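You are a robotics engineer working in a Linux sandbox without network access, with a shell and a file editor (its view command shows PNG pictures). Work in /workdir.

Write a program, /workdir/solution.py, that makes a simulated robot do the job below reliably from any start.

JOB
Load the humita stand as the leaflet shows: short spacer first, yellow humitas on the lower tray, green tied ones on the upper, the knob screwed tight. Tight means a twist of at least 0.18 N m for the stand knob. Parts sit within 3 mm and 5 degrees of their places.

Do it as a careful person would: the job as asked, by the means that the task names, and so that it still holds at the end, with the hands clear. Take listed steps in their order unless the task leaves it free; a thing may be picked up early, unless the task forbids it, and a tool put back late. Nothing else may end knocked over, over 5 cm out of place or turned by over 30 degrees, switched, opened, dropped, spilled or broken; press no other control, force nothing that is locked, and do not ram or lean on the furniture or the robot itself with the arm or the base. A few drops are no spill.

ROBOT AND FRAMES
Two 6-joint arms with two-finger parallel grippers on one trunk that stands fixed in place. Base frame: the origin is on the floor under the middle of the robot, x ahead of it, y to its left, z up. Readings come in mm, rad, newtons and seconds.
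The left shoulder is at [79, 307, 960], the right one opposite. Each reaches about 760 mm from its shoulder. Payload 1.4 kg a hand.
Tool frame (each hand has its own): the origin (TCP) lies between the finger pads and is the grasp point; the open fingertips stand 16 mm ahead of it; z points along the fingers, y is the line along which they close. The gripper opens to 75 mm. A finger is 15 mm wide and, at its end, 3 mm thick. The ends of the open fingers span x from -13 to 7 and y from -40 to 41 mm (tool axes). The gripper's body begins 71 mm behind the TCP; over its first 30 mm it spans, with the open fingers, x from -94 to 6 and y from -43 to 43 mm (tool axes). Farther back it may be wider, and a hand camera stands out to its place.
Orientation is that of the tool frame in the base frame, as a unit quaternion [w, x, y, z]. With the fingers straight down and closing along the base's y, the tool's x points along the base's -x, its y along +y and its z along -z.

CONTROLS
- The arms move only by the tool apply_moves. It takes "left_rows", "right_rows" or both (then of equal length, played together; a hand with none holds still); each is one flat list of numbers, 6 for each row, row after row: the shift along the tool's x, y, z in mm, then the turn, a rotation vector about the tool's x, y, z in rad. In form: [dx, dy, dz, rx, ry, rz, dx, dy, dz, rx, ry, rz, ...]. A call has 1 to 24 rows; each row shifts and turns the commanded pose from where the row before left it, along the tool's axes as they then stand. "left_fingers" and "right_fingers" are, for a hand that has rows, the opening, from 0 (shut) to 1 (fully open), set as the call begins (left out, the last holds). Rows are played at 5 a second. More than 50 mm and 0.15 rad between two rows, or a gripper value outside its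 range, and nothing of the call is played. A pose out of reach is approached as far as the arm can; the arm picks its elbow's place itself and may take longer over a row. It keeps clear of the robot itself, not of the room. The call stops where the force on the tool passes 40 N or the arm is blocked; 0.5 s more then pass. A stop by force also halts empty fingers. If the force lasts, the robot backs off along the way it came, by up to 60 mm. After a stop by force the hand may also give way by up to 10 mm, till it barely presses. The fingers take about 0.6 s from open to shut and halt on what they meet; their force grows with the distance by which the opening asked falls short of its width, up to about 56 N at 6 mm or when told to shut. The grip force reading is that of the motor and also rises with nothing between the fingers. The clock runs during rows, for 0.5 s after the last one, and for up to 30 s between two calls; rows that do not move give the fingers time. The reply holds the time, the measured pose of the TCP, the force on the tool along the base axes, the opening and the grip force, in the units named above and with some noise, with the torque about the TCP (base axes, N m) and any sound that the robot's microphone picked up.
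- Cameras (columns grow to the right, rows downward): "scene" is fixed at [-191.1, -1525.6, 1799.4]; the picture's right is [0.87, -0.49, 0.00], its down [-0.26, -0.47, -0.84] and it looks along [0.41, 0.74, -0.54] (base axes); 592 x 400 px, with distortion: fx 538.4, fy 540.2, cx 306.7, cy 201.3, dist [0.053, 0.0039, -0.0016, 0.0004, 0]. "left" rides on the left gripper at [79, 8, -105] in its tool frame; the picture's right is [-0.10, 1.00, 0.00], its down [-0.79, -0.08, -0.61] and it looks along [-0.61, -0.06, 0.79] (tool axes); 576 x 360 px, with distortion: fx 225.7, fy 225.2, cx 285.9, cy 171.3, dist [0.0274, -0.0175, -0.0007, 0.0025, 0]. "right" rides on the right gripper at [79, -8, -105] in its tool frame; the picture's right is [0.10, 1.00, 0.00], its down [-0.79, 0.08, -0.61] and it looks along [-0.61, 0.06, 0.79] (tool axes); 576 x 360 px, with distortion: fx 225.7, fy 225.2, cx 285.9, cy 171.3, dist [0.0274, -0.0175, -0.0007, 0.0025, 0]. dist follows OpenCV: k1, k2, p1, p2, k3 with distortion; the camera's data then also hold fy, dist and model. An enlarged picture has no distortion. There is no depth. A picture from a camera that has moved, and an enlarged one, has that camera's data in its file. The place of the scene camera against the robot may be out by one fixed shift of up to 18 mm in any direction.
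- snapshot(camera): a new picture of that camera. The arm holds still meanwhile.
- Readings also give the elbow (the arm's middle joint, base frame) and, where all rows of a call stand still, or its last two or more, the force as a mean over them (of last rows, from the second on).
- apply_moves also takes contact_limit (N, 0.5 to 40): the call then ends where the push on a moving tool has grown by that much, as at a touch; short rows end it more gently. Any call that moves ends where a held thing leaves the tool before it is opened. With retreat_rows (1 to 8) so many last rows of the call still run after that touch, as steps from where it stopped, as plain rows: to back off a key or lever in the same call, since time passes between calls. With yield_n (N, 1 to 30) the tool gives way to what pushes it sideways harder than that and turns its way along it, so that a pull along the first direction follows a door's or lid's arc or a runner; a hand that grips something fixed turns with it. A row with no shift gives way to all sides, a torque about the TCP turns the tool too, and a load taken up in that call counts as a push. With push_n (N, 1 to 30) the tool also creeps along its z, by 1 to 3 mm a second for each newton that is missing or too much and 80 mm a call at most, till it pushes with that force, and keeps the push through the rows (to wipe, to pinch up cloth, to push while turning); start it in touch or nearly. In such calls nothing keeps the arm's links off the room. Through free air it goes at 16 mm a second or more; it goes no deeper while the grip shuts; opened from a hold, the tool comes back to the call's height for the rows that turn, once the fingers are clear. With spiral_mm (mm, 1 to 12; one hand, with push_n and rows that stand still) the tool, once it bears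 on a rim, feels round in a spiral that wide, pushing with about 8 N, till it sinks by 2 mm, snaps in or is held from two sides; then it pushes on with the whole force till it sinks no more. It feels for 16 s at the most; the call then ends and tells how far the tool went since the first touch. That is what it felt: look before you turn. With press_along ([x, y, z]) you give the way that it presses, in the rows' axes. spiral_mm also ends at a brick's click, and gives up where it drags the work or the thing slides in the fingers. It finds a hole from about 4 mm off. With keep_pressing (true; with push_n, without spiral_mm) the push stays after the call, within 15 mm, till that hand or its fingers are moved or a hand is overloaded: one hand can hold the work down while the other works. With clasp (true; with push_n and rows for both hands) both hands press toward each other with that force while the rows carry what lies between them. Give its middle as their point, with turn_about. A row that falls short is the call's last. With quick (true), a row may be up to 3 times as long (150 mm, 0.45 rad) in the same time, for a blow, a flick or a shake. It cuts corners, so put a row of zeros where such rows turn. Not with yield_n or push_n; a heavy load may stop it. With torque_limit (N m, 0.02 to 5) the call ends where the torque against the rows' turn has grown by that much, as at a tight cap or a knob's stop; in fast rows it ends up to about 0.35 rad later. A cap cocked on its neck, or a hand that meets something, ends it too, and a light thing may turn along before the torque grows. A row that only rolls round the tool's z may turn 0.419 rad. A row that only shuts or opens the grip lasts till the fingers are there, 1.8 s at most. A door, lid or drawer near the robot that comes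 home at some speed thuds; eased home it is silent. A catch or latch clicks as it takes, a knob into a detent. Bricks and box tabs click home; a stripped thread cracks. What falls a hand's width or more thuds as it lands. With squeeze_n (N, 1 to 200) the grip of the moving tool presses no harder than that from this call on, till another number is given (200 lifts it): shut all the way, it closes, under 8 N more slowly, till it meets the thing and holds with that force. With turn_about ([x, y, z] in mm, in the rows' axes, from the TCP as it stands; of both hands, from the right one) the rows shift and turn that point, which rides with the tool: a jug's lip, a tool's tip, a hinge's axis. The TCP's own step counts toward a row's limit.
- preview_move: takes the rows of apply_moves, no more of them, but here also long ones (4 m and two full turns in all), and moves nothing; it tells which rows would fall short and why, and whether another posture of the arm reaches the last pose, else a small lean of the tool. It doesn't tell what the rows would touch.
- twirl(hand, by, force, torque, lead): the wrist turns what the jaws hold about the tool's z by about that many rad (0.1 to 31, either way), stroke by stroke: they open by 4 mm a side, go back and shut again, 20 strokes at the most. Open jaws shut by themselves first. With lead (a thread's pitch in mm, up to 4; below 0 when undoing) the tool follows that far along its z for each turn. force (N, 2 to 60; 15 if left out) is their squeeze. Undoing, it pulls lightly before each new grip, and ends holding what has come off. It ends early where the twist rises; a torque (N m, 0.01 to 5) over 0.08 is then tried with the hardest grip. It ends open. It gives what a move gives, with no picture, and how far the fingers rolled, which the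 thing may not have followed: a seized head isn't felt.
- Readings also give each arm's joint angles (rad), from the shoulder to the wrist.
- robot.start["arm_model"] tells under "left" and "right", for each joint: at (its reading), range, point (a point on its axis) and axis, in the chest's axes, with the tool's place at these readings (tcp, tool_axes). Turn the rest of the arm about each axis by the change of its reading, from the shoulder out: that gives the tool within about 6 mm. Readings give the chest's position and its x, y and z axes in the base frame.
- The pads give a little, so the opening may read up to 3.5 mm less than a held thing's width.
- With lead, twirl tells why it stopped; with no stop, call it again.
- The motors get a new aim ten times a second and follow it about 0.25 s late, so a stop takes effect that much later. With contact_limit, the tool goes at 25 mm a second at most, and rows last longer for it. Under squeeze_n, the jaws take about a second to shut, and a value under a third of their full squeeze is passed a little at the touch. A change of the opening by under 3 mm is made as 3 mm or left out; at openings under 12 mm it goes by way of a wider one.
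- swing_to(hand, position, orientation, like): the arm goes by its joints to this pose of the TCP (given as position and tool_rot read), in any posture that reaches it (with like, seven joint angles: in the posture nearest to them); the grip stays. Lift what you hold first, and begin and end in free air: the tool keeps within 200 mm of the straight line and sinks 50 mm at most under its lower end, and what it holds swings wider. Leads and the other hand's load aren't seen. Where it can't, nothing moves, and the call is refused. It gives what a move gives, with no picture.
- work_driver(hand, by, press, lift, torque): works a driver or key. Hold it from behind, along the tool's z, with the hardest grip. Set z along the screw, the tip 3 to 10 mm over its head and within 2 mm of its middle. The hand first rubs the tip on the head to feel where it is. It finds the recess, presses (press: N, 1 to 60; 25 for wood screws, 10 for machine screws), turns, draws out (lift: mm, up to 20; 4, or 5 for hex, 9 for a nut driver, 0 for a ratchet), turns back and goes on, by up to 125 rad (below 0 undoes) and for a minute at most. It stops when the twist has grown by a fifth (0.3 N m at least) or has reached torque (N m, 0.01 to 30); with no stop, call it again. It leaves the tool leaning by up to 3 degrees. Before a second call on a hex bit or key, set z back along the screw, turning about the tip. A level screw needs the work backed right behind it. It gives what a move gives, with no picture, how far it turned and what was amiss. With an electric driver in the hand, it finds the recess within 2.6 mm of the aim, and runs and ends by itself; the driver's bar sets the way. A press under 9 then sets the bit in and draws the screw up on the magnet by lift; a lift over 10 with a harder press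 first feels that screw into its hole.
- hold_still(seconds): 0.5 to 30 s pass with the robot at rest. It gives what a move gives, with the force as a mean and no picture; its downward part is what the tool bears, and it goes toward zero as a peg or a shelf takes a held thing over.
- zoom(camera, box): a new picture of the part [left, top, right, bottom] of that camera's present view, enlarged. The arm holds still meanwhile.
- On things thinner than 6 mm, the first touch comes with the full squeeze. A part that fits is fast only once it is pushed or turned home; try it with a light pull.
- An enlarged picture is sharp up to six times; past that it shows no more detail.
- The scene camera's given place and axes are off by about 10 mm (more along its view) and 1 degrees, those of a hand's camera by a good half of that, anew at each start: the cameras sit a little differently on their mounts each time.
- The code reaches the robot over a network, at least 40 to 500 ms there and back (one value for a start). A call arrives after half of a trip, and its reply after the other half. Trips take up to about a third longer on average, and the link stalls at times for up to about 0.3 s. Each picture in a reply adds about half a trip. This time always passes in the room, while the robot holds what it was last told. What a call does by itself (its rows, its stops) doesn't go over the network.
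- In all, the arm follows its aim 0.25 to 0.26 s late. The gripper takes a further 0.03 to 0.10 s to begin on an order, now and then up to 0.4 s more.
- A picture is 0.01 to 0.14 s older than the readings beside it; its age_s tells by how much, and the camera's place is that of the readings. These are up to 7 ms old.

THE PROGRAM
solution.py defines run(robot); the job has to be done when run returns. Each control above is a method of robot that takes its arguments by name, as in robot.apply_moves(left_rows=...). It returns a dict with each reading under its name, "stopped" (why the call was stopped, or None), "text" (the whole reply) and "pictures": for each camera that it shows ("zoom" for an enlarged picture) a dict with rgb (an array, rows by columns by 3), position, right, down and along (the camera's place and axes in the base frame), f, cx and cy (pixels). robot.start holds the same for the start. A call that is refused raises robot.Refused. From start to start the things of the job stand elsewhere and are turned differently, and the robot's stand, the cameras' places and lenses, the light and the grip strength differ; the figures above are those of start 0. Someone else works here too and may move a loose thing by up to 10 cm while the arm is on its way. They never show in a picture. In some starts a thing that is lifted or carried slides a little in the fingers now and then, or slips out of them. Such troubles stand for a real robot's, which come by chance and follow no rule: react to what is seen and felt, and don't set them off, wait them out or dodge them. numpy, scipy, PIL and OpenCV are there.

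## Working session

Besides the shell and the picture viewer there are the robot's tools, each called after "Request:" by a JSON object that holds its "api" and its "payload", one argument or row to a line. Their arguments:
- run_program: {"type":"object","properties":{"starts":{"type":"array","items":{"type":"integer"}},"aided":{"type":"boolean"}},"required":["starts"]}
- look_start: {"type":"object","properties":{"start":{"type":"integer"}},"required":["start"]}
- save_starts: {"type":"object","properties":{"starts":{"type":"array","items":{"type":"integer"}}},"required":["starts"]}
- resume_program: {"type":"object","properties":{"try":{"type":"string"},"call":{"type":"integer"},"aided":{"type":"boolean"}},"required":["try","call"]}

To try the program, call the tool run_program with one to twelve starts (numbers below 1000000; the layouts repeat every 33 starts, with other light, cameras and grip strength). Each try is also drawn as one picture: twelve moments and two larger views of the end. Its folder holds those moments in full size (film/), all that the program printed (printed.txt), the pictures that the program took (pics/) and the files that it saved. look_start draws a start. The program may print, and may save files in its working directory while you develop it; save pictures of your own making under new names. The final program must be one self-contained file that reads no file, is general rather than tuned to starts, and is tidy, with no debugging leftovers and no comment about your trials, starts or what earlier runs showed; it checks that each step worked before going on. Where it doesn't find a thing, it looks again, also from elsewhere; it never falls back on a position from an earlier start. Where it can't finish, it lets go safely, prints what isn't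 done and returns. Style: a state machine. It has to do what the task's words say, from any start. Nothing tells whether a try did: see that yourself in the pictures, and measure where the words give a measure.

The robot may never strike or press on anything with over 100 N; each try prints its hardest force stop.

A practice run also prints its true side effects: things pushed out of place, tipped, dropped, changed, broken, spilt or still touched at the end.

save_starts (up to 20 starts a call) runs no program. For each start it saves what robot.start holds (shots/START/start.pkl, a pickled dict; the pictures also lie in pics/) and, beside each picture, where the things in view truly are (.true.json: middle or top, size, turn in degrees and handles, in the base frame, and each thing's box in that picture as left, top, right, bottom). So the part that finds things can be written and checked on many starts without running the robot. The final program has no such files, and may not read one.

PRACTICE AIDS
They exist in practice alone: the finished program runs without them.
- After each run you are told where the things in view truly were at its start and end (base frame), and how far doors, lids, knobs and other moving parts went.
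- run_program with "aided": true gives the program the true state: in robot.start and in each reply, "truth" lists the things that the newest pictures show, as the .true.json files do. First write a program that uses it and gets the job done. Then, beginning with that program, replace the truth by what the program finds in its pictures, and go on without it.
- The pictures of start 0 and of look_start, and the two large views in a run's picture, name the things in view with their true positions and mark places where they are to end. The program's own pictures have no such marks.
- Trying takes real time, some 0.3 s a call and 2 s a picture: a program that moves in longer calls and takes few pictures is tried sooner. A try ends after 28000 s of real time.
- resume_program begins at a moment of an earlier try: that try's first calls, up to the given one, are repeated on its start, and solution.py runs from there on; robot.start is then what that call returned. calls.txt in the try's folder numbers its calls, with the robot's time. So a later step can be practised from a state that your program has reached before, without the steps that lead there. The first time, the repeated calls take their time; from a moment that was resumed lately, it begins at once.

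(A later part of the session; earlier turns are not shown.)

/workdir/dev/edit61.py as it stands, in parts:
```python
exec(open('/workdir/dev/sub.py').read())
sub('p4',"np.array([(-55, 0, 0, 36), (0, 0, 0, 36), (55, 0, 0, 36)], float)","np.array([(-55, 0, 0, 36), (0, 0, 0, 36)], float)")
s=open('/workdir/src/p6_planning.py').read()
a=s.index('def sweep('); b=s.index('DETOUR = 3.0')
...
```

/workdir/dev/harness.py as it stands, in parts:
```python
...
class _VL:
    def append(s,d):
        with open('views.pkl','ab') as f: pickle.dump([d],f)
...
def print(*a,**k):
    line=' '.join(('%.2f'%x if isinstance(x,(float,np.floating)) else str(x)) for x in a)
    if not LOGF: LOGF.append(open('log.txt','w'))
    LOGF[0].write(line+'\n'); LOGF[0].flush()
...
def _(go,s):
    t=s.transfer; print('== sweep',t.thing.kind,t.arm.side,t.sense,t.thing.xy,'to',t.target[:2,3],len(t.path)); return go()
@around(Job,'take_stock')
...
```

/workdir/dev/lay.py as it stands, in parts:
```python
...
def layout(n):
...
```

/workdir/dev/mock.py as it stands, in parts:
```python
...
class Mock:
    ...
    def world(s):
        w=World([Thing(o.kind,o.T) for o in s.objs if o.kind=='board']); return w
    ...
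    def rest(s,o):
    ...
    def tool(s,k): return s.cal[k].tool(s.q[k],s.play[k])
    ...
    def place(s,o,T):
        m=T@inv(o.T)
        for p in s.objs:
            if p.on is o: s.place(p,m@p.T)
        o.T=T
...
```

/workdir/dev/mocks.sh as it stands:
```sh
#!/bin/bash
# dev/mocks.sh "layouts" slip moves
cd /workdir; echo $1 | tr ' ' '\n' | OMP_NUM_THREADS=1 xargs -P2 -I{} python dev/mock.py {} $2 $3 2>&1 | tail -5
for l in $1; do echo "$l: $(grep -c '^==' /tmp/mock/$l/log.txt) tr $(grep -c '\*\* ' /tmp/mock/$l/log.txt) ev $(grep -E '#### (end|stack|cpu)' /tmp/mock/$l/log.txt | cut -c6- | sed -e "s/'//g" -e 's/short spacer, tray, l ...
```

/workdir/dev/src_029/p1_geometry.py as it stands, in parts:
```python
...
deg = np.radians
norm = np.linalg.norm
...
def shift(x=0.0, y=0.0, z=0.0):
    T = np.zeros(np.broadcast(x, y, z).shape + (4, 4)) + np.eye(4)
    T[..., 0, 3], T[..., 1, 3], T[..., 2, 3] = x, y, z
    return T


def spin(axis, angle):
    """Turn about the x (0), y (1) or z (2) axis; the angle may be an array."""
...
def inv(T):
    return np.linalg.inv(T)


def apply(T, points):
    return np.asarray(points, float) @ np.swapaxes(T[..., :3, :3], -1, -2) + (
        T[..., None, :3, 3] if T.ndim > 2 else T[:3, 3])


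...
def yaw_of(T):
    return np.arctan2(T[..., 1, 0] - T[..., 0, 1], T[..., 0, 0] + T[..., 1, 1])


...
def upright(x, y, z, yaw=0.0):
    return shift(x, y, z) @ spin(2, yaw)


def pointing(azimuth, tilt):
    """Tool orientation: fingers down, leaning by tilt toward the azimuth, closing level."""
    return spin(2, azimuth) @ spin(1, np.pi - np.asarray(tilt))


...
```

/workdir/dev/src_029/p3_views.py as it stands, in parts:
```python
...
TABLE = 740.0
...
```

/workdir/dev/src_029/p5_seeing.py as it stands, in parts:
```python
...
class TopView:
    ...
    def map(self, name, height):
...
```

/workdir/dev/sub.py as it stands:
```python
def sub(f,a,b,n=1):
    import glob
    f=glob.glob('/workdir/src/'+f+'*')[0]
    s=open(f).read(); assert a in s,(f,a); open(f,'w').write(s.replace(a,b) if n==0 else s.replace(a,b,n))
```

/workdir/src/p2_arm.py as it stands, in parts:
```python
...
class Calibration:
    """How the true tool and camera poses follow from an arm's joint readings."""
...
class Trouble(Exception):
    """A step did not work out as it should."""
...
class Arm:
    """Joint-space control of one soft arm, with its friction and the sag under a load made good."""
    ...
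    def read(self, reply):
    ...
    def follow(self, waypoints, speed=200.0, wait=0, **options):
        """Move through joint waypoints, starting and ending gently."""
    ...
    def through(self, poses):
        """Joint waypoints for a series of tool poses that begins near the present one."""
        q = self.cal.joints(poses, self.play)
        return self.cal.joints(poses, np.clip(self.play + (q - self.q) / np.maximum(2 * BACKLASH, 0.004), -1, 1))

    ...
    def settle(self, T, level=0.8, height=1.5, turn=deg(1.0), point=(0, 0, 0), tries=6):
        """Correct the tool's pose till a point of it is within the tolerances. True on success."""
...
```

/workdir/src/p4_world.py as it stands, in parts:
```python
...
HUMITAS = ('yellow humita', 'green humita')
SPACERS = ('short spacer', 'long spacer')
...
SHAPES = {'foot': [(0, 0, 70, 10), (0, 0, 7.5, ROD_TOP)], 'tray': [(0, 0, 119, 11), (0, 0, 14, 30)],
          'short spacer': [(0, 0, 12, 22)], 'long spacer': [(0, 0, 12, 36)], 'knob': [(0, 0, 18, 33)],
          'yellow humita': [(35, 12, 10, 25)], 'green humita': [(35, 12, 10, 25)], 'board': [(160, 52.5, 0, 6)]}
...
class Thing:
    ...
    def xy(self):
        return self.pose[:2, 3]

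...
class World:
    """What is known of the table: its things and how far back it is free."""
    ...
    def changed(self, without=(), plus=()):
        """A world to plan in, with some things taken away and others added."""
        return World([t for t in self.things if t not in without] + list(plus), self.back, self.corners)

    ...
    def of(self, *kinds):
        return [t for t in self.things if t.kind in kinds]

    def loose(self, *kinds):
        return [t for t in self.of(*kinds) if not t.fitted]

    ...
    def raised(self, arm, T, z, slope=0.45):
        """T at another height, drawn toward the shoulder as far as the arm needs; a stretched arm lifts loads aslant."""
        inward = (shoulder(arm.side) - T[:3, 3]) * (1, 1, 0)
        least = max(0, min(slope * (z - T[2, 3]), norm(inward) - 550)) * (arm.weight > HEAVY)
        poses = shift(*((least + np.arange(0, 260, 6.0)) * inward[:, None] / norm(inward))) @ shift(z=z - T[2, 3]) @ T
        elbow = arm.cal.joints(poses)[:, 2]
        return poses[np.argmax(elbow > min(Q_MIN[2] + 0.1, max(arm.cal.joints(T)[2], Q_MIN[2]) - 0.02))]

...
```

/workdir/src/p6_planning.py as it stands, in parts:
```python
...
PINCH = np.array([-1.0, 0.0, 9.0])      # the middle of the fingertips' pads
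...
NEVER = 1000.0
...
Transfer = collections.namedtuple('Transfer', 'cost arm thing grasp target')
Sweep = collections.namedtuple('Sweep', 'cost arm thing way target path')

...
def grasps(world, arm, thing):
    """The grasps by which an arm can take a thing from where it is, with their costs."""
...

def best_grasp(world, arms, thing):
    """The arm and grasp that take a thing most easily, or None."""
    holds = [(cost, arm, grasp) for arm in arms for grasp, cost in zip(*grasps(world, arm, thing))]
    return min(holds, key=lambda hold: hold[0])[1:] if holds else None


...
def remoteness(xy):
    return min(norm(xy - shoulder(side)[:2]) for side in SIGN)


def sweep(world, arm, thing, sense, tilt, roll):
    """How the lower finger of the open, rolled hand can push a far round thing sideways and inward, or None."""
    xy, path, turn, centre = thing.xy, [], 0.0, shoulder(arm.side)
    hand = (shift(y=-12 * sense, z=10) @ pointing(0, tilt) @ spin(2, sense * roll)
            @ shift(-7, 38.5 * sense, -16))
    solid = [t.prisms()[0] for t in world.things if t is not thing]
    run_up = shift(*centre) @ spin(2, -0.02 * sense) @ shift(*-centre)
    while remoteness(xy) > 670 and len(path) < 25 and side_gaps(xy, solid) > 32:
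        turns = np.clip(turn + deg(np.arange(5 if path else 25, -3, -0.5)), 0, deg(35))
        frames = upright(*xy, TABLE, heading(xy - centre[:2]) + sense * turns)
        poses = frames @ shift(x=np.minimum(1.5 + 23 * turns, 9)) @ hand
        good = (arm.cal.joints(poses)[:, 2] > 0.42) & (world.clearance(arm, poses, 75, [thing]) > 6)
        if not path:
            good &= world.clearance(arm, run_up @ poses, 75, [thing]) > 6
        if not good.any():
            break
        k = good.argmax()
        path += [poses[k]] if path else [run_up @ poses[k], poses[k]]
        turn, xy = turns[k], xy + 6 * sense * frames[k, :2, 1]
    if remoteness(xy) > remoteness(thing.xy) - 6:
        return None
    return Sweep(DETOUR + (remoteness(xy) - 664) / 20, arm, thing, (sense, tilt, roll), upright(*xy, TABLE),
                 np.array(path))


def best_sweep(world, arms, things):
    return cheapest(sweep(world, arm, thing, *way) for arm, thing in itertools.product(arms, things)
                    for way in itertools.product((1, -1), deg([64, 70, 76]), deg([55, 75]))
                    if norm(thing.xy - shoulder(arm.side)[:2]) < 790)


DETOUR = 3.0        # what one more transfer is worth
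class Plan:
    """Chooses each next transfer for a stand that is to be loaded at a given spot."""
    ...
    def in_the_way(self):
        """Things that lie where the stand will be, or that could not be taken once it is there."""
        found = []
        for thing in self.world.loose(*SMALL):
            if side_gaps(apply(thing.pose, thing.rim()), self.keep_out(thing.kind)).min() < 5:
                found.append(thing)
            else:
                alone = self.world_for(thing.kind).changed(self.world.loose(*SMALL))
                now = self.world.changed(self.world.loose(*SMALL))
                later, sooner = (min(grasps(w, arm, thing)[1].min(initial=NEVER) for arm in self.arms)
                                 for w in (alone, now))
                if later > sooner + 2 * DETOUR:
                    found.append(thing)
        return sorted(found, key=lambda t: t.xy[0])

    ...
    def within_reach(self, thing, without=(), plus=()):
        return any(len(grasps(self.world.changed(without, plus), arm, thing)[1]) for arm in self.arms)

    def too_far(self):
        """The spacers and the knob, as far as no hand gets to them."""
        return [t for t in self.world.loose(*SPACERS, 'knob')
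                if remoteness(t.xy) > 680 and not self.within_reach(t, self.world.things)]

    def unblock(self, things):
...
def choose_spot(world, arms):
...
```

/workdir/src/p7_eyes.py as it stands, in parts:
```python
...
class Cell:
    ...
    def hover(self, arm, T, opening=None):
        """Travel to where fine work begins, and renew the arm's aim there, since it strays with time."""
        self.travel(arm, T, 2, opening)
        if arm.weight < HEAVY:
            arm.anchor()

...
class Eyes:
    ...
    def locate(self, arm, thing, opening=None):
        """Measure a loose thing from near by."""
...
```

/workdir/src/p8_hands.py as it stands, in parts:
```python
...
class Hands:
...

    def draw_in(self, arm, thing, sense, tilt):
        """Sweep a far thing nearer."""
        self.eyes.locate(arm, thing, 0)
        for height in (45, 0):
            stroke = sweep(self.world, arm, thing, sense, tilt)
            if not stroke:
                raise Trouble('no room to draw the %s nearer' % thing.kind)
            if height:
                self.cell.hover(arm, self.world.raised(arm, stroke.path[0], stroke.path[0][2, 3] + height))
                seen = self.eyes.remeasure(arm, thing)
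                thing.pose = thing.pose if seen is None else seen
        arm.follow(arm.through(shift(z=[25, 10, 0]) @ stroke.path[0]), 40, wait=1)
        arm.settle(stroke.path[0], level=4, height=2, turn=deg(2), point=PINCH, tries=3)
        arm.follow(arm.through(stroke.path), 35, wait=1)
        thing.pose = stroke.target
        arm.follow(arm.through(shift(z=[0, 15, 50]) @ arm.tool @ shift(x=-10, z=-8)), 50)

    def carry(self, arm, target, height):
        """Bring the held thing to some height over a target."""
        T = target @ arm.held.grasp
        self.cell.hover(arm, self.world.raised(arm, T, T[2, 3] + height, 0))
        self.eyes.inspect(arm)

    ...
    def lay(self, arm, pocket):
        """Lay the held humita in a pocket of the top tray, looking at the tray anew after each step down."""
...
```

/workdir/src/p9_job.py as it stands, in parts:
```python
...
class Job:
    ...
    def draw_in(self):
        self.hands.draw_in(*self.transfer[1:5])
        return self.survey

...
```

```bash
cd /workdir && cat > dev/edit62.py <<'E'
exec(open('/workdir/dev/sub.py').read())
s=open('/workdir/src/p8_hands.py').read()
a=s.index('    def draw_in('); b=s.index('    def carry(')
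s=s[:a]+'''    def draw_in(self, arm, thing):
        """Sweep a far thing nearer."""
        self.eyes.locate(arm, thing, 75)
        stroke = best_sweep(self.world, [arm], [thing])
        if not stroke:
            raise Trouble('no room to draw the %s nearer' % thing.kind)
        self.cell.hover(arm, self.world.raised(arm, stroke.path[0], stroke.path[0][2, 3] + 45))
        arm.follow(arm.through(shift(z=[25, 10, 0]) @ stroke.path[0]), 40, wait=1)
        arm.settle(stroke.path[0], level=4, height=2, turn=deg(2), point=PINCH, tries=3)
        arm.follow(arm.through(stroke.path), 35, wait=1)
        thing.pose = stroke.target
        arm.follow(arm.through(shift(z=[0, 15, 50]) @ arm.tool @ shift(x=-12, z=-8)), 50)

'''+s[b:]
open('/workdir/src/p8_hands.py','w').write(s)
sub('p9',"self.hands.draw_in(*self.transfer[1:5])","self.hands.draw_in(self.transfer.arm, self.transfer.thing)")
sub('p6',"'cost arm thing way target path'","'cost arm thing target path'")
sub('p6',"""arm, thing, (sense, tilt, roll), upright(*xy, TABLE),
                 np.array(path))""","""arm, thing, upright(*xy, TABLE), np.array(path))""")
sub('p6',"""    hand = (shift(y=-12 * sense, z=10) @ pointing(0, tilt) @ spin(2, sense * roll)
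            @ shift(-7, 38.5 * sense, -16))""","""    hand = shift(y=-12 * sense, z=10) @ pointing(0, tilt) @ spin(2, sense * roll) @ shift(-7, 38.5 * sense, -16)""")
sub('p6','''        """The spacers and the knob, as far as no hand gets to them."""
        return [t for t in self.world.loose(*SPACERS, 'knob')
                if remoteness(t.xy) > 680 and not self.within_reach(t, self.world.things)]
''','''        """The spacers and the knob, as far as no hand gets to them with some reach to spare."""
        return [t for t in self.world.loose(*SPACERS, 'knob')
                if remoteness(t.xy) > 680 and grasp_cost(World(back=self.world.back), self.arms, t) > DETOUR]
''')
sub('p6','''def best_grasp(world''','''def grasp_cost(world, arms, thing):
    return min(grasps(world, arm, thing)[1].min(initial=NEVER) for arm in arms)


def best_grasp(world''')
sub('p6','''                later, sooner = (min(grasps(w, arm, thing)[1].min(initial=NEVER) for arm in self.arms)
                                 for w in (alone, now))
                if later > sooner + 2 * DETOUR:
''','''                if grasp_cost(alone, self.arms, thing) > grasp_cost(now, self.arms, thing) + 2 * DETOUR:
''')
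sub('p6',"return any(len(grasps(self.world.changed(without, plus), arm, thing)[1]) for arm in self.arms)","return grasp_cost(self.world.changed(without, plus), self.arms, thing) < NEVER")
E
python dev/edit62.py; sed -i "s/t.arm.side,t.sense,t.thing.xy/t.arm.side,t.thing.xy/" dev/harness.py; dev/build.sh; cat dev/mock.py
```

```text
"""Offline stand-in: python dev/mock.py LAYOUT [slip rate] [moves] -> /tmp/mock/LAYOUT/log.txt"""
import sys,os,json,glob
_ARGS=sys.argv[1:]
os.makedirs('/tmp/mock/'+_ARGS[0],exist_ok=True); os.chdir('/tmp/mock/'+_ARGS[0]); os.system('rm -f *')
for _f in sorted(glob.glob('/workdir/src/p*.py'))+['/workdir/dev/harness.py']: exec(compile(open(_f).read(),_f,'exec'))
COL={'table':(92,138,133),'board':(222,160,100),'yellow humita':(222,186,84),'green humita':(140,150,62),'steel':(172,166,154),'knob':(44,44,46),'floor':(190,170,140)}
def box(l,w,z0,z1): return np.c_[tuple(grid((-l,l),(-w,w),(z0,z1)))].astype(float)
def cyl(r,z0,z1,n=40): return np.vstack([ring(r,z0,n),ring(r,z1,n)])
class Obj:
    def __init__(s,kind,T): s.kind,s.T,s.on,s.hand,s.turned=kind,T,None,None,0.0
class Mock:
    class Refused(Exception): pass
    def __init__(s,seed,slip,moves):
        s.rng=np.random.default_rng(seed); s.slip,s.moves=slip,moves; seen={}
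        for f in glob.glob('/workdir/shots/%d/pics/*.true.json'%(seed%33)):
            for t in json.load(open(f))['things']:
                if t['name'] in NAMES: seen[t['name'],tuple(t['centre'])]=t
        s.objs=[Obj(NAMES[t['name']],upright(*t['centre'][:2],TABLE,deg(t['yaw']))) for t in seen.values()]
        s.foot=next(o for o in s.objs if o.kind=='foot')
        for o in s.objs: s.rest(o)
        B=np.mean([o.T[:2,3] for o in s.objs if o.kind=='board'],0); s.table=(B[0]-100,B[0]+700,B[1]-720,B[1]+720)
        s.cal={k:Calibration(k,s.rng.normal(size=len(Calibration.SPREAD))*np.r_[[.3]*12,0,.15,.15,1,.7,.7,[.3]*18]) for k in SIGN}
        s.q={k:np.array([0.1*SIGN[k],0.13,1.75,1.26,0,0]) for k in SIGN}; s.cmd={k:forward(k,q) for k,q in s.q.items()}
        s.play={k:np.zeros(6) for k in SIGN}; s.width={k:75.0 for k in SIGN}; s.held={k:None for k in SIGN}; s.clock=0.0; s.mz=0.1
        s.start=s.reply(); s.start['pictures']={k:dict(f=225.7,cx=285.9,cy=171.3) for k in SIGN}
    def world(s):
        w=World([Thing(o.kind,o.T) for o in s.objs if o.kind=='board']); return w
    def stack(s): return sorted((o for o in s.objs if o.on is s.foot),key=lambda o:o.T[2,3])
    def rest(s,o):
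        T=o.T; xy=T[:2,3]; st=s.stack(); trays=[t for t in st if t.kind=='tray' and t is not o]; yaw=yaw_of(T); o.on=None
        if o.kind in SPACERS+('tray','knob') and norm(xy-s.foot.T[:2,3])<6 and T[2,3]>TABLE+5:
            z=st[-1].T[2,3]+SHAPES[st[-1].kind][-1][3] if st else TABLE+14
            if o.kind=='tray': yaw=yaw+np.clip(wrap(yaw_of(s.foot.T)-yaw,np.pi/2),-1,1)+s.rng.uniform(-.06,.06)
            if o.kind=='knob': z=max(z,TABLE+139.4-o.turned/6.283*1.25)
            o.T=upright(*s.foot.T[:2,3],z,yaw); o.on=s.foot
        elif trays and o.kind in SMALL and norm(xy-trays[-1].T[:2,3])<115 and T[2,3]>trays[-1].T[2,3]-5:
            d=xy-trays[-1].T[:2,3]; xy=xy-d+d/norm(d)*max(norm(d),62)
            o.T=upright(*xy,trays[-1].T[2,3]+TRAY_FLOOR,yaw); o.on=trays[-1]
        else:
            o.T=upright(*xy,s.world().support(o.kind,T)[0] if o.kind!='foot' else TABLE,yaw)
    def tool(s,k): return s.cal[k].tool(s.q[k],s.play[k])
    def reply(s,stopped=None):
        r=dict(clock=s.clock,stopped=stopped,text='',pictures={})
        for k,q in s.q.items():
            g=SIGN[k]; r[k+'_joint angles']=np.round([-g*q[0],q[1],0,q[2],q[3],np.pi/2-g*q[4],-g*q[5]],3); r[k+'_position']=forward(k,q)[:3,3].round(1)
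            r[k+'_contact_force']=np.zeros(3); r[k+'_moment']=np.array([0,0,s.mz]); r[k+'_gripper_width']=s.width[k]; r[k+'_finger_force']=0.0
        return r
    def place(s,o,T):
        m=T@inv(o.T)
        for p in s.objs:
            if p.on is o: s.place(p,m@p.T)
        o.T=T
    def step(s,k):
        arm=next(a for a in JOB.arms if a.side==k); q0=s.q[k]; eq=inverse(k,s.cmd[k]); eq[2]=max(eq[2],.3); q=q0
        if s.held[k] and s.held[k].kind=='knob' and s.held[k].turned>0 and not arm.push.any() and getattr(s,'pushed',0): s.pushed-=1; s.clock+=.2; return
        if arm.push.any(): s.pushed=3
        for _ in range(3): e=eq-arm.sag(q); f=arm.friction(q)*s.rng.uniform(.9,1.02,6); q=np.clip(q0,e-f,e+f)
        s.q[k]=np.clip(q,Q_MIN-.2,Q_MAX+.05); s.play[k]=play_after(s.play[k],[q0,s.q[k]]); s.clock+=.2; o=s.held[k]; s.mz=.1
        if not o and s.width[k]<3:
            T=s.tool(k); E=apply(T,np.c_[np.full(80,7.),np.zeros(80),np.linspace(16,-62,80)])
            for p in s.objs:
                if p.kind in SPACERS+('knob',) and p.on is None and (E[:,2]<p.T[2,3]+33).any():
                    d=p.T[:2,3]-E[E[:,2]<p.T[2,3]+33,:2]; d=d[norm(d,axis=1).argmin()]; R=SHAPES[p.kind][0][2]
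                    if norm(d)<R: p.T=shift(*d*(R/norm(d)-1))@p.T
        if o:
            T=s.tool(k)@o.rel
            if o.kind=='foot':
                if arm.push.any(): s.place(o,upright(*T[:2,3],TABLE,yaw_of(T)))
                else: s.q[k]=q0
            elif o.kind=='knob' and norm(T[:2,3]-s.foot.T[:2,3])<6 and (T[2,3]<TABLE+141 or o.turned>2):
                o.turned=max(0,o.turned-wrap(yaw_of(T)-yaw_of(o.T))); o.T=upright(*s.foot.T[:2,3],TABLE+max(132,139.4-o.turned/6.283*1.25),yaw_of(T))
                s.mz=.1+max(0,np.degrees(o.turned)-7.4/1.25*360)*.011
            else:
                moved=norm(T[:3,3]-o.T[:3,3]); o.T=T
                if T[2,3]>TABLE+15 and s.rng.random()<s.slip*moved/400:
                    s.held[k]=None; s.width[k]=0.0; o.T=shift(*s.rng.normal(size=2)*6)@T@spin(2,s.rng.normal()*.2); s.rest(o); s.fallen(o); print('  ** slip',o.kind,o.T[:3,3])
                    return 'the held thing left the tool'
    def fallen(s,o): pass
    def fingers(s,k,v):
        o=s.held[k]
        if o and v*75>GRIPS[o.kind].width:
            s.held[k]=None
            if o.kind!='foot': s.rest(o)
        elif o: return
        T=s.tool(k); s.width[k]=v*75
        for o in s.objs if v==0 else ():
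            if o.kind=='board': continue
            p=apply(inv(o.T)@T,PINCH); h=SHAPES[o.kind][-1][3]
            if (abs(p[0])<40 and abs(p[1])<14 if o.kind in HUMITAS else norm(p[:2])<10) and 0<p[2]<h+3 and (o.kind=='foot')==(p[2]>80) and (o.on is not s.foot or o.kind=='knob'):
                if o.on is not s.foot and o.kind!='foot': o.T=shift(*-T[:2,1]*apply(inv(T),apply(o.T,(0,0,p[2])))[1])@o.T
                if o.kind in HUMITAS: o.T=o.T@spin(2,wrap(heading(T[:3,1])-yaw_of(o.T),np.pi/2))
                o.rel=inv(T)@o.T; o.on=None; s.held[k]=o; s.width[k]=GRIPS[o.kind].width-.5; break
    def apply_moves(s,left_rows=None,right_rows=None,left_fingers=None,right_fingers=None,**opt):
        k='left' if left_rows else 'right'; rows=np.reshape(left_rows or right_rows,(-1,6)); v=left_fingers if left_rows else right_fingers
        assert 1<=len(rows)<=24 and norm(rows[:,:3],axis=1).max()<=50 and norm(rows[:,3:],axis=1).max()<=.15 and np.isfinite(rows).all()
        if v is not None: s.fingers(k,v)
        for r in rows:
            s.cmd[k]=s.cmd[k]@pose(r[:3],r[3:]); why=s.step(k)
            if why: s.cmd[k]=forward(k,s.q[k]); return s.reply(why)
        s.clock+=.8; t=JOB.transfer
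        if t and not t.thing.fitted and len(rows)>8 and not s.held[k] and s.rng.random()<s.moves:
            o=min(s.objs,key=lambda o:norm(o.T[:3,3]-t.thing.pose[:3,3])+1e3*(o.kind=='board'))
            for _ in range(30 if o.on is None else 0):
                d=np.r_[s.rng.uniform(-70,70,2),0]; T=shift(*d)@o.T@spin(2,s.rng.normal()*.3); rim=apply(T,Thing(o.kind,T).rim())
                if side_gaps(rim,[Thing(p.kind,p.T).prisms()[0] for p in s.objs if p is not o and p.on is None and (p.kind!='board' or o.kind in('tray','foot'))]+[(s.foot.T[0,3],s.foot.T[1,3],0,0,0,120*(o is not s.foot))]).min()>5 and rim[:,0].min()>s.table[0] and min(norm(T[:3,3]-shoulder(a)) for a in SIGN)<690:
                    s.place(o,T); o is s.foot or s.rest(o); print('  ** moved',o.kind,d); break
        return s.reply()
    def swing_to(s,hand,position,orientation,like=None):
        s.cmd[hand]=pose(position,Rotation.from_quat(np.roll(orientation,-1)).as_rotvec()); s.step(hand); return s.reply()
    def zoom(s,camera,box):
        z=576/(box[2]-box[0]); f=225.7*z; c=(np.array([285.9,171.3])-box[:2])*z; G=forward(camera,s.q[camera])@CAMERA_MOUNT[camera]; s.clock+=.6
        r=s.reply(); r['pictures']={'zoom':dict(rgb=s.render(camera,f,c),f=f,cx=c[0],cy=c[1],position=G[:3,3],right=G[:3,0],down=G[:3,1],along=G[:3,2])}; return r
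    def render(s,k,f,c):
        C=s.tool(k)@s.cal[k].mount; eye=C[:3,3]; B=inv(C); im=np.empty((360,576,3),'u1'); im[:]=COL['floor']
        def poly(P,col,shade=1.0):
            p=apply(B,P)
            if p[:,2].max()<12: return
            if p[:,2].min()<10:
                a,b=p[p[:,2]>=10][:,None],p[p[:,2]<10][None]; p=np.vstack([a[:,0],(a+(b-a)*((a[...,2:]-10)/(a[...,2:]-b[...,2:]))).reshape(-1,3)])
            uv=cv2.convexHull((c+f*p[:,:2]/p[:,2:]).astype('f4'))
            if np.abs(uv).max()>3000:
                n,uv=cv2.intersectConvexConvex(uv,np.array([(-9,-9),(600,-9),(600,400),(-9,400)],'f4'))
                if uv is None or len(uv)<3: return
            m=uv.reshape(-1,2).mean(0); d=uv.reshape(-1,2)-m; uv=m+d*np.maximum(0,1-.5/(norm(d,axis=1,keepdims=True)+1e-6))
            cv2.fillConvexPoly(im,np.round(uv*16).astype('i4'),tuple(float(x*shade) for x in col),cv2.LINE_AA,4)
        x0,x1,y0,y1=s.table; poly(np.c_[tuple(grid((x0,x1),(y0,y1),[TABLE]))],COL['table']); S=COL['steel']; items=[]
        def rod(T,z0):
            if z0<128:
                for j,F in enumerate(T@spin(2,np.arange(4)*np.pi/2)):
                    if apply(inv(F),eye)[0]>5: poly(apply(F,[(5,y,z) for y in(-5,5) for z in(z0,128)]),S,.55+.2*(j%2))
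                poly(apply(T,np.vstack([box(5,5,128,128),box(4,4,130,130)])),S,1.2)
            poly(apply(T,cyl(4,max(z0,130),144)),S,.68); poly(apply(T,np.vstack([ring(4,144),ring(3,146)])),S,.9); poly(apply(T,ring(3,146)),S,1.25)
        def draw(o):
            T=o.T
            if o.kind=='board': poly(apply(T,box(160,52.5,0,6)),COL['board'])
            elif o.kind=='foot': poly(apply(T,cyl(70,0,10)),S)
            elif o.kind in HUMITAS: poly(apply(T,HUMITA_SHAPE),COL[o.kind])
            elif o.kind=='knob': poly(apply(T,cyl(10.7,0,17)),COL['knob']); poly(apply(T,np.vstack([cyl(17.6,17,30),ring(15,33)])),COL['knob'])
            elif o.kind in SPACERS:
                h=SHAPES[o.kind][0][3]; e=h*(apply(inv(T),eye)[2]>h/2); poly(apply(T,cyl(12,0,h)),(100,128,130)); poly(apply(T,ring(12.2,e)),S,1.1); poly(apply(T,ring(7.6,e)),(40,62,62))
            else:
                poly(apply(T,cyl(118,0,8,72)),S); h=ring(2.2,0,8)
                for p in HOLES if norm(eye-T[:3,3])<750 else (): poly(apply(T,p+h),(60,60,58))
                for P in T@POCKETS:
                    for x,y,a,b in FENCES: poly(apply(P@shift(x,y),box(a,b,0,8)),S,.82)
        def hub(T): poly(apply(T,cyl(13.5,3,30)),S,.8); poly(apply(T,ring(13.5,30)),S,1.1); poly(apply(T,box(5.5,5.5,30,30)),(50,50,50))
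        on=[o for o in s.objs if norm(o.T[:2,3]-s.foot.T[:2,3])<6 and o is not s.foot and o.T[2,3]<TABLE+146]
        for o in s.objs:
            flat=o.kind in('board','foot','tray'); z=o.T[2,3]-TABLE; far=-norm(o.T[:2,3]-eye[:2]); lev=0 if z<12 else z-TRAY_FLOOR*(o.kind in HUMITAS)
            items.append((round(lev/8),not flat,far,draw,(o,)))
            if o.kind=='tray': items.append((round(lev/8),True,far,hub,(o.T,)))
        top=max([10]+[o.T[2,3]-TABLE+SHAPES[o.kind][-1][3] for o in on])
        if top<146: items.append((max(round(o.T[2,3]-TABLE)/8 for o in on+[s.foot])+.6,True,0,rod,(s.foot.T,top)))
        for it in sorted(items,key=lambda i:i[:3]): it[3](*it[4])
        for g in(1,-1): poly(apply(s.tool(k),finger_points(s.width[k],g)),(48,50,52))
        return np.clip(cv2.GaussianBlur(im,(0,0),.7)+s.rng.normal(size=im.shape).astype('f4')*2,0,255).astype('u1')
    def verdict(s):
        out=[]
        for o in s.objs:
            if o.kind in HUMITAS and o.on:
                X=min((inv(o.on.T@P)@o.T for P in POCKETS),key=lambda X:norm(X[:2,3])); out.append('%s%.0f %.1f'%(o.kind[0],o.on.T[2,3]-TABLE,norm(X[:2,3])))
        print('#### stack',[o.kind for o in s.stack()],out,'knob',[round(np.degrees(o.turned)-7.4/1.25*360) for o in s.objs if o.kind=='knob'])
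if os.path.exists('/workdir/dev/mock_extra.py'): exec(open('/workdir/dev/mock_extra.py').read())
LIMIT=1e9; Pk.dump=lambda *a:None
M=Mock(int(_ARGS[0]),*map(float,(_ARGS[1:]+['0','0'])[:2])); drive(M); M.verdict()
import resource; print('#### cpu %.0f rss %d'%(time.process_time(),resource.getrusage(0).ru_maxrss//1024))
```

```bash
cd /workdir && python - <<'E'
s=open('dev/mock.py').read()
s=s.replace("""if not o and s.width[k]<3:
            T=s.tool(k); E=apply(T,np.c_[np.full(80,7.),np.zeros(80),np.linspace(16,-62,80)])""","""if not o and s.width[k]>70:
            T=s.tool(k); E=np.vstack([apply(T,np.c_[np.full(80,7.),np.full(80,y),np.linspace(16,-62,80)]) for y in (-37.5,37.5)])""")
s=s.replace("R=SHAPES[p.kind][0][2]\n","R=min(12,SHAPES[p.kind][0][2])\n")
s=s.replace("""            elif o.kind=='knob' and norm""","""            elif o.kind=='tray' and getattr(o,'sq',0): s.place(o,upright(*o.T[:3,3],yaw_of(T)))
            elif o.kind=='knob' and norm""")
s=s.replace("if o.kind!='foot': s.rest(o)\n","if getattr(o,'sq',0): o.sq=0\n            elif o.kind!='foot': s.rest(o)\n")
s=s.replace("""            if (abs(p[0])<40""","""            if o.kind=='tray' and o.on is s.foot and norm(p[:2])<10 and 0<p[2]<h+3: o.sq=1; o.rel=inv(T)@o.T; s.held[k]=o; s.width[k]=26.6; break
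            if (abs(p[0])<40""")
s=s.replace("        s.q={k:np.array([0.1","""        for k,c in s.cal.items():
            if 'FAR' in os.environ: c.x[3:6]=(-float(os.environ['FAR'])/15,0,0); s.cal[k]=Calibration(k,c.x)
        s.q={k:np.array([0.1""")
open('dev/mock.py','w').write(s)
E
nproc; FAR=0 dev/mocks.sh "4 13" 0 0; for l in 4 13; do grep -E '^==|Trouble' /tmp/mock/$l/log.txt | cut -c1-130 | head -24; done
```

```text
2
4: 26 tr 0 ev end call 985 t=1784 real 165 done True troubles 3 stack [ALL] [y36 0.6, y36 0.8, y36 0.2, y36 0.3, g102 0.4, g102 0.7, g102 0.9, g102 0.8] knob [23] cpu 164 rss 298
 3 the tray is not in the hand
13: 12 tr 0 ev end call 873 t=1410 real 130 done False troubles 15 stack [short spacer, tray] [y36 1.1, y36 0.7, y36 0.6, y36 0.2] knob [-2131] cpu 128 rss 300
 1 Not done: long spacer, tray, green humita, knob, tightening the knob; 1 no free way for the right arm; 14 no way to move the long spacer
== sweep knob left [766.7  85.3] to [739.6  38.7] 10
== sweep knob left [742.1  43.8] to [741.   79.7] 7
== sweep knob left [741.1  74. ] to [721.4  44. ] 7
== aside green humita right tilt 10 cost 0.8 from [ 428.  -155.5  746.1] to [ 455. -525.  740.] yaw -15
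== aside yellow humita right tilt 15 cost 1.1 from [481.1 -24.4 740.4] to [ 545. -480.  740.] yaw -30
== aside long spacer right tilt 25 cost 0.4 from [531.8 -87.1 739.9] to [ 545. -240.  740.] yaw -15
== foot right tilt 45 cost 0.1 from [637.  -63.1 740.3] to [546. -64. 740.] yaw -14
== short spacer left tilt 50 cost 0.3 from [689.   74.5 739.9] to [549.2 -62.6 754. ] yaw -1
== sweep knob left [723.8  48.9] to [662.  -15.8] 16
== aside knob left tilt 50 cost 1.1 from [665.4  -9.  739.9] to [545. 120. 740.] yaw 60
== tray left tilt 45 cost 0.0 from [673.3 264.5 739.9] to [549.1 -62.6 776. ] yaw -16
== yellow humita right tilt 50 cost 0.9 from [422.  147.1 745.7] to [620.8 -82.3 779.5] yaw 75
== yellow humita left tilt 30 cost 0.2 from [422.1 312.4 745.9] to [568.9   9.2 779.4] yaw -16
== yellow humita right tilt 15 cost 0.0 from [ 545.3 -479.8  740. ] to [ 528.9 -134.1  779.5] yaw 165
== yellow humita left tilt 35 cost 0.4 from [420.1 235.1 745.7] to [477.2 -42.7 779.5] yaw -105
== square left tilt 50 miss -0.92 
== long spacer right tilt 30 cost 0.0 from [ 545.4 -239.5  739.9] to [549.  -62.5 806. ] yaw 13
== tray right tilt 40 cost 0.0 from [ 668.8 -351.9  740. ] to [549.1 -62.5 842. ] yaw 73
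== green humita right tilt 50 cost 1.0 from [ 454.1 -255.1  745.9] to [620.  -85.6 845.3] yaw -108
== green humita right tilt 50 cost 1.0 from [ 455.3 -524.8  740.1] to [572.2   8.3 845.5] yaw 162
== green humita right tilt 15 cost 0.2 from [ 452.1 -419.5  746. ] to [ 526.2 -133.3  845.3] yaw 162
== green humita right tilt 15 cost 0.1 from [ 449.  -333.1  745.9] to [478.1 -39.5 845.4] yaw 72
== square right tilt 40 miss 1.44 
Trouble: the tray is not in the hand
== aside yellow humita left tilt 25 cost 1.4 from [479.2 -41.5 743.5] to [500. 390. 740.] yaw 180
== aside green humita right tilt 25 cost 1.0 from [ 517.  -293.1  746. ] to [ 500. -660.  740.] yaw -30
== aside knob right tilt 25 cost 0.3 from [ 576.4 -177.   739.9] to [ 605. -330.  740.] yaw -15
== foot right tilt 50 cost 0.2 from [ 718.7 -224.   740. ] to [ 498. -136.  740.] yaw -23
== short spacer right tilt 45 cost 0.3 from [693.2 -95.9 739.9] to [ 505.8 -136.6  754. ] yaw 0
Trouble: no free way for the right arm
== short spacer right tilt 45 cost 0.4 from [693.2 -95.9 739.9] to [ 505.7 -136.7  754. ] yaw -14
== tray left tilt 55 cost 2.5 from [730.2 109.9 739.8] to [ 505.7 -136.4  776. ] yaw -31
== yellow humita left tilt 35 cost 0.3 from [520.4 306.1 745.6] to [540.2 -70.5 779.4] yaw -28
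== yellow humita right tilt 45 cost 1.0 from [502.4 110.9 746. ] to [ 571.9 -171.   779.5] yaw -118
== yellow humita left tilt 45 cost 1.2 from [511.4 188.9 746. ] to [ 439.6 -102.2  779.1] yaw 62
== yellow humita left tilt 50 cost 0.7 from [500.3 390.  740. ] to [ 471.4 -202.6  779.5] yaw -28
== square left tilt 50 miss -2.91 
Trouble: no way to move the long spacer
Trouble: no way to move the long spacer
Trouble: no way to move the long spacer
Trouble: no way to move the long spacer
Trouble: no way to move the long spacer
Trouble: no way to move the long spacer
Trouble: no way to move the long spacer
Trouble: no way to move the long spacer
Trouble: no way to move the long spacer
Trouble: no way to move the long spacer
Trouble: no way to move the long spacer
```

```bash
cd /workdir && sed -i "s/for o in s.objs if v==0 else ():/for o in sorted(s.objs,key=lambda o:o.kind=='foot') if v==0 else ():/" dev/mock.py && cat dev/plan.py | head -40; grep -m3 things /tmp/mock/13/log.txt
```

```text
exec(open('/workdir/dev/lib.py').read())
sys.path.insert(0,'/workdir/dev')
import geo
NAMES={'steamer stand foot':'foot','steamer tray':'tray','short spacer':'short spacer','long spacer':'long spacer','stand knob':'knob','cheese humita':'yellow humita','sweet humita':'green humita','cheese humita board':'board','sweet humita board':'board'}
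def world_of(s):
    W=World()
    for t in geo.truth(s):
        W.things.append(Thing(NAMES[t['name']],upright(*t['centre'][:2],max(740,t['centre'][2]-t['size'][2]/2),deg(t['yaw']))))
    for t in W.things:
        t.pose[2,3]=W.support(t.kind,t.pose)[0]
    W.back=max(t.xy[0]+SHAPES[t.kind][0][2] for t in W.things)
    B=np.mean([b.xy for b in W.of('board')],0)
    W.corners=np.array([(B[0]-92,B[1]-640),(B[0]+650,B[1]-640),(B[0]+650,B[1]+640),(B[0]-92,B[1]+640)])
    return W
arms=[FakeArm('right',None),FakeArm('left',None)]
def short(tr):
    if isinstance(tr,str): return '!'+tr
    t,f=tr
    return f"{'' if f else '~'}{t.thing.kind[:2]}{t.arm.side[0].upper()}{np.degrees(lean(t.grasp)):.0f}:{t.cost:.1f}"
if __name__=='__main__':
  for s in map(int,sys.argv[2:]):
    W=world_of(s)
    for k,spot in enumerate(itertools.islice(stand_spots(W,arms),int(sys.argv[1]))):
        TRACE=[]; t0=time.time(); c=rehearse(W,arms,spot,130)
        print(s,spot[:2,3],'r %.0f'%min(norm(spot[:2,3]-shoulder(a.side)[:2]) for a in arms),'cost %.0f'%c,'n',len(TRACE),'%.1fs'%(time.time()-t0),' '.join(map(short,TRACE)),flush=True)
  things bo(505,132) bo(513,-410) tr(730,110) tr(716,-496) fo(719,-224) ye(520,306) ye(502,111) ye(511,189) ye(479,-41) gr(515,-371) gr(517,-293) gr(518,-558) gr(512,-449) kn(576,-177) lo(789,-114) sh(693,-96) missing [] spot None
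  things bo(505,132) bo(513,-410) fo*(507,-136) tr(730,110) tr(716,-496) ye(520,306) ye(500,390) ye(502,111) ye(511,189) gr(500,-660) gr(515,-371) gr(512,-449) gr(518,-558) kn(606,-330) lo(789,-114) sh(693,-96) missing [] spot [ 506.9 -136.2]
  things bo(505,132) bo(513,-410) fo*(506,-137) tr*(506,-137) ye*(544,-72) ye*(469,-201) ye*(570,-174) ye*(441,-100) sh*(506,-137) tr(716,-496) gr(515,-371) gr(500,-660) gr(512,-449) gr(518,-558) kn(606,-330) lo(789,-114) missing [] spot [ 505.8 -136.6]
```

```bash
cd /workdir && cat > dev/a65.py <<'E'
__name__='x'
exec(open('/workdir/dev/lay.py').read())
import time
class FA:
    def __init__(s,side,far=0):
        s.side=side; x=np.zeros(len(Calibration.SPREAD)); x[3]=-far/15; s.cal=Calibration(side,x); s.held=None; s.weight=0; s.failures=[]
    reaches=Arm.reaches
TR=[]
_n=Plan.next
def nx(s):
    try: r=_n(s)
    except Trouble as e: TR.append('!'+str(e)); raise
    t,f=r; TR.append(f"{'' if f else '~'}{t.thing.kind[:2]}{t.arm.side[0].upper()}{'SWEEP%.0f'%remoteness(t.target[:2,3]) if isinstance(t,Sweep) else ''}:{t.cost:.1f}"); return r
Plan.next=nx
_r=rehearse
def rehearse(w,arms,spot,limit):
    TR.clear(); t0=time.time(); c=_r(w,arms,spot,limit); print('  ',spot[:2,3],'%.0f %.1fs'%(c,time.time()-t0),' '.join(TR),flush=True); return c
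for n in map(int,sys.argv[2:]):
    print(n); choose_spot(layout(n),[FA('right',float(sys.argv[1])),FA('left',float(sys.argv[1]))])
E
python dev/a65.py 0 13
```

```text
13
   [ 498. -136.] 997 2.7s ~yeL:1.3 ~grR:1.0 ~knR:0.3 foR:0.2 shR:0.2 trL:2.6 yeR:1.1 yeL:0.3 yeL:0.7 yeL:0.6 !no way to move the long spacer
   [ 546. -136.] 997 2.7s ~yeR:1.6 ~knR:0.4 foR:0.2 shR:0.4 trL:2.6 yeR:0.4 yeL:0.5 yeR:1.0 ~yeL:0.5 yeR:0.1 !no way to move the long spacer
   [522. -96.] 997 3.0s ~yeL:1.3 ~knR:0.4 ~shR:0.6 foR:0.2 shR:0.0 trL:2.6 yeR:1.1 yeL:0.2 yeL:0.7 yeL:0.4 !no way to move the long spacer
   [ 578. -168.] 999 2.4s ~yeR:0.3 ~grR:1.0 ~knR:0.7 foR:0.2 shR:0.4 !no way to move the tray
   [570. -96.] 997 3.5s ~yeL:1.5 ~knR:0.4 ~shR:0.7 foR:0.2 shR:0.0 trL:2.6 yeR:1.3 yeL:0.4 yeL:1.1 ~yeL:0.9 yeR:0.2 !no way to move the long spacer
   [ 602. -128.] 997 3.7s ~yeL:1.0 ~knR:0.4 ~shR:0.6 foR:0.2 shR:0.0 trL:4.2 yeR:2.3 yeL:0.9 yeR:0.2 ~yeL:0.5 yeR:0.1 !no way to move the long spacer
   [ 650. -304.] 997 4.5s ~grR:0.7 ~grR:0.9 ~knR:0.5 foR:0.2 shR:0.3 ~loRSWEEP745:7.1 ~loRSWEEP730:6.3 trR:2.5 yeR:7.2 ~yeL:7.2 yeR:7.1 yeR:0.2 ~yeL:0.7 yeR:0.2 !no way to move the long spacer
   [ 626. -192.] 999 2.2s ~grR:1.0 ~knR:0.4 foR:0.2 shR:0.2 !no way to move the tray
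   [ 650. -256.] 998 2.9s ~grR:0.5 ~knR:0.4 foR:0.2 shR:0.3 ~loRSWEEP739:6.8 trR:2.5 !no way to move the yellow humita
   [610. -72.] 998 3.9s ~yeR:1.1 ~knR:0.5 ~shR:0.7 foR:0.2 shR:0.0 trL:2.6 !no way to move the yellow humita
```

```bash
cd /workdir && cat > dev/a66.py <<'E'
exec(open('/workdir/dev/a65.py').read().split('for n in map')[0])
import inspect
src=open('/workdir/src/p6_planning.py').read(); a=src.index('def sweep('); b=src.index('def best_sweep')
for margin in (32,45,60):
  exec(src[a:b].replace('> 32','> (%d if path else 0)'%margin))
  for far in (0,-8):
    arms=[FA('right',far),FA('left',far)]
    for spot in ((650,-304),(650,-256),(645,-320),(727,-290),(498,-136),(500,-95),(490,-170),(600,-40)):
        w=layout(13); w.of('foot')[0].pose=upright(*spot,TABLE); t,=w.of('long spacer')
        w=w.changed(w.of('short spacer','knob')+[h for h in w.of(*HUMITAS) if -320<h.xy[1]<0]); row=[]
        while Plan(w,arms,None).too_far():
            s=best_sweep(w,arms,[t])
            if not s: row.append('STUCK'); break
            t.pose=s.target; row.append('(%.0f,%.0f) r%.0f'%(*t.xy,remoteness(t.xy)))
        print(margin,far,spot,*row)
E
python dev/a66.py
```

```text
32 0 (650, -304) (800,-209) r745 (790,-328) r730 STUCK
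32 0 (650, -256) (798,-257) r739 STUCK
32 0 (645, -320) (800,-233) r743 (780,-357) r722 STUCK
32 0 (727, -290) (800,-221) r744 STUCK
32 0 (498, -136) STUCK
32 0 (500, -95) (789,-257) r730 (714,-136) r675
32 0 (490, -170) STUCK
32 0 (600, -40) (787,-257) r728 (710,-138) r670
32 -8 (650, -304) (790,-210) r736 (735,-78) r710
32 -8 (650, -256) (751,-39) r738 STUCK
32 -8 (645, -320) (785,-239) r728 (713,-117) r678
32 -8 (727, -290) (783,-209) r729 STUCK
32 -8 (498, -136) (766,-254) r707
32 -8 (500, -95) (766,-254) r707
32 -8 (490, -170) (766,-254) r707
32 -8 (600, -40) (766,-254) r707
45 0 (650, -304) (800,-209) r745 (790,-328) r730 STUCK
45 0 (650, -256) (798,-257) r739 STUCK
45 0 (645, -320) (800,-233) r743 (782,-351) r724 STUCK
45 0 (727, -290) (800,-203) r746 STUCK
45 0 (498, -136) STUCK
45 0 (500, -95) (789,-257) r730 (714,-136) r675
45 0 (490, -170) STUCK
45 0 (600, -40) (787,-257) r728 (710,-138) r670
45 -8 (650, -304) (790,-210) r736 (735,-78) r710
45 -8 (650, -256) (757,-49) r741 (736,-183) r686
45 -8 (645, -320) (785,-239) r728 (713,-117) r678
45 -8 (727, -290) (787,-192) r735 STUCK
45 -8 (498, -136) (766,-254) r707
45 -8 (500, -95) (766,-254) r707
45 -8 (490, -170) (766,-254) r707
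45 -8 (600, -40) (766,-254) r707
60 0 (650, -304) (800,-209) r745 (790,-328) r730 STUCK
60 0 (650, -256) (798,-257) r739 STUCK
60 0 (645, -320) (800,-233) r743 (788,-334) r729 (773,-270) r714 STUCK
60 0 (727, -290) STUCK
60 0 (498, -136) STUCK
60 0 (500, -95) (789,-257) r730 (714,-136) r675
60 0 (490, -170) STUCK
60 0 (600, -40) (787,-257) r728 (710,-138) r670
60 -8 (650, -304) (790,-210) r736 (735,-78) r710
60 -8 (650, -256) (800,-257) r741 (781,-326) r722 (770,-299) r710
60 -8 (645, -320) (785,-239) r728 (713,-117) r678
60 -8 (727, -290) (788,-180) r738 STUCK
60 -8 (498, -136) (766,-254) r707
60 -8 (500, -95) (766,-254) r707
60 -8 (490, -170) (766,-254) r707
60 -8 (600, -40) (766,-254) r707
```

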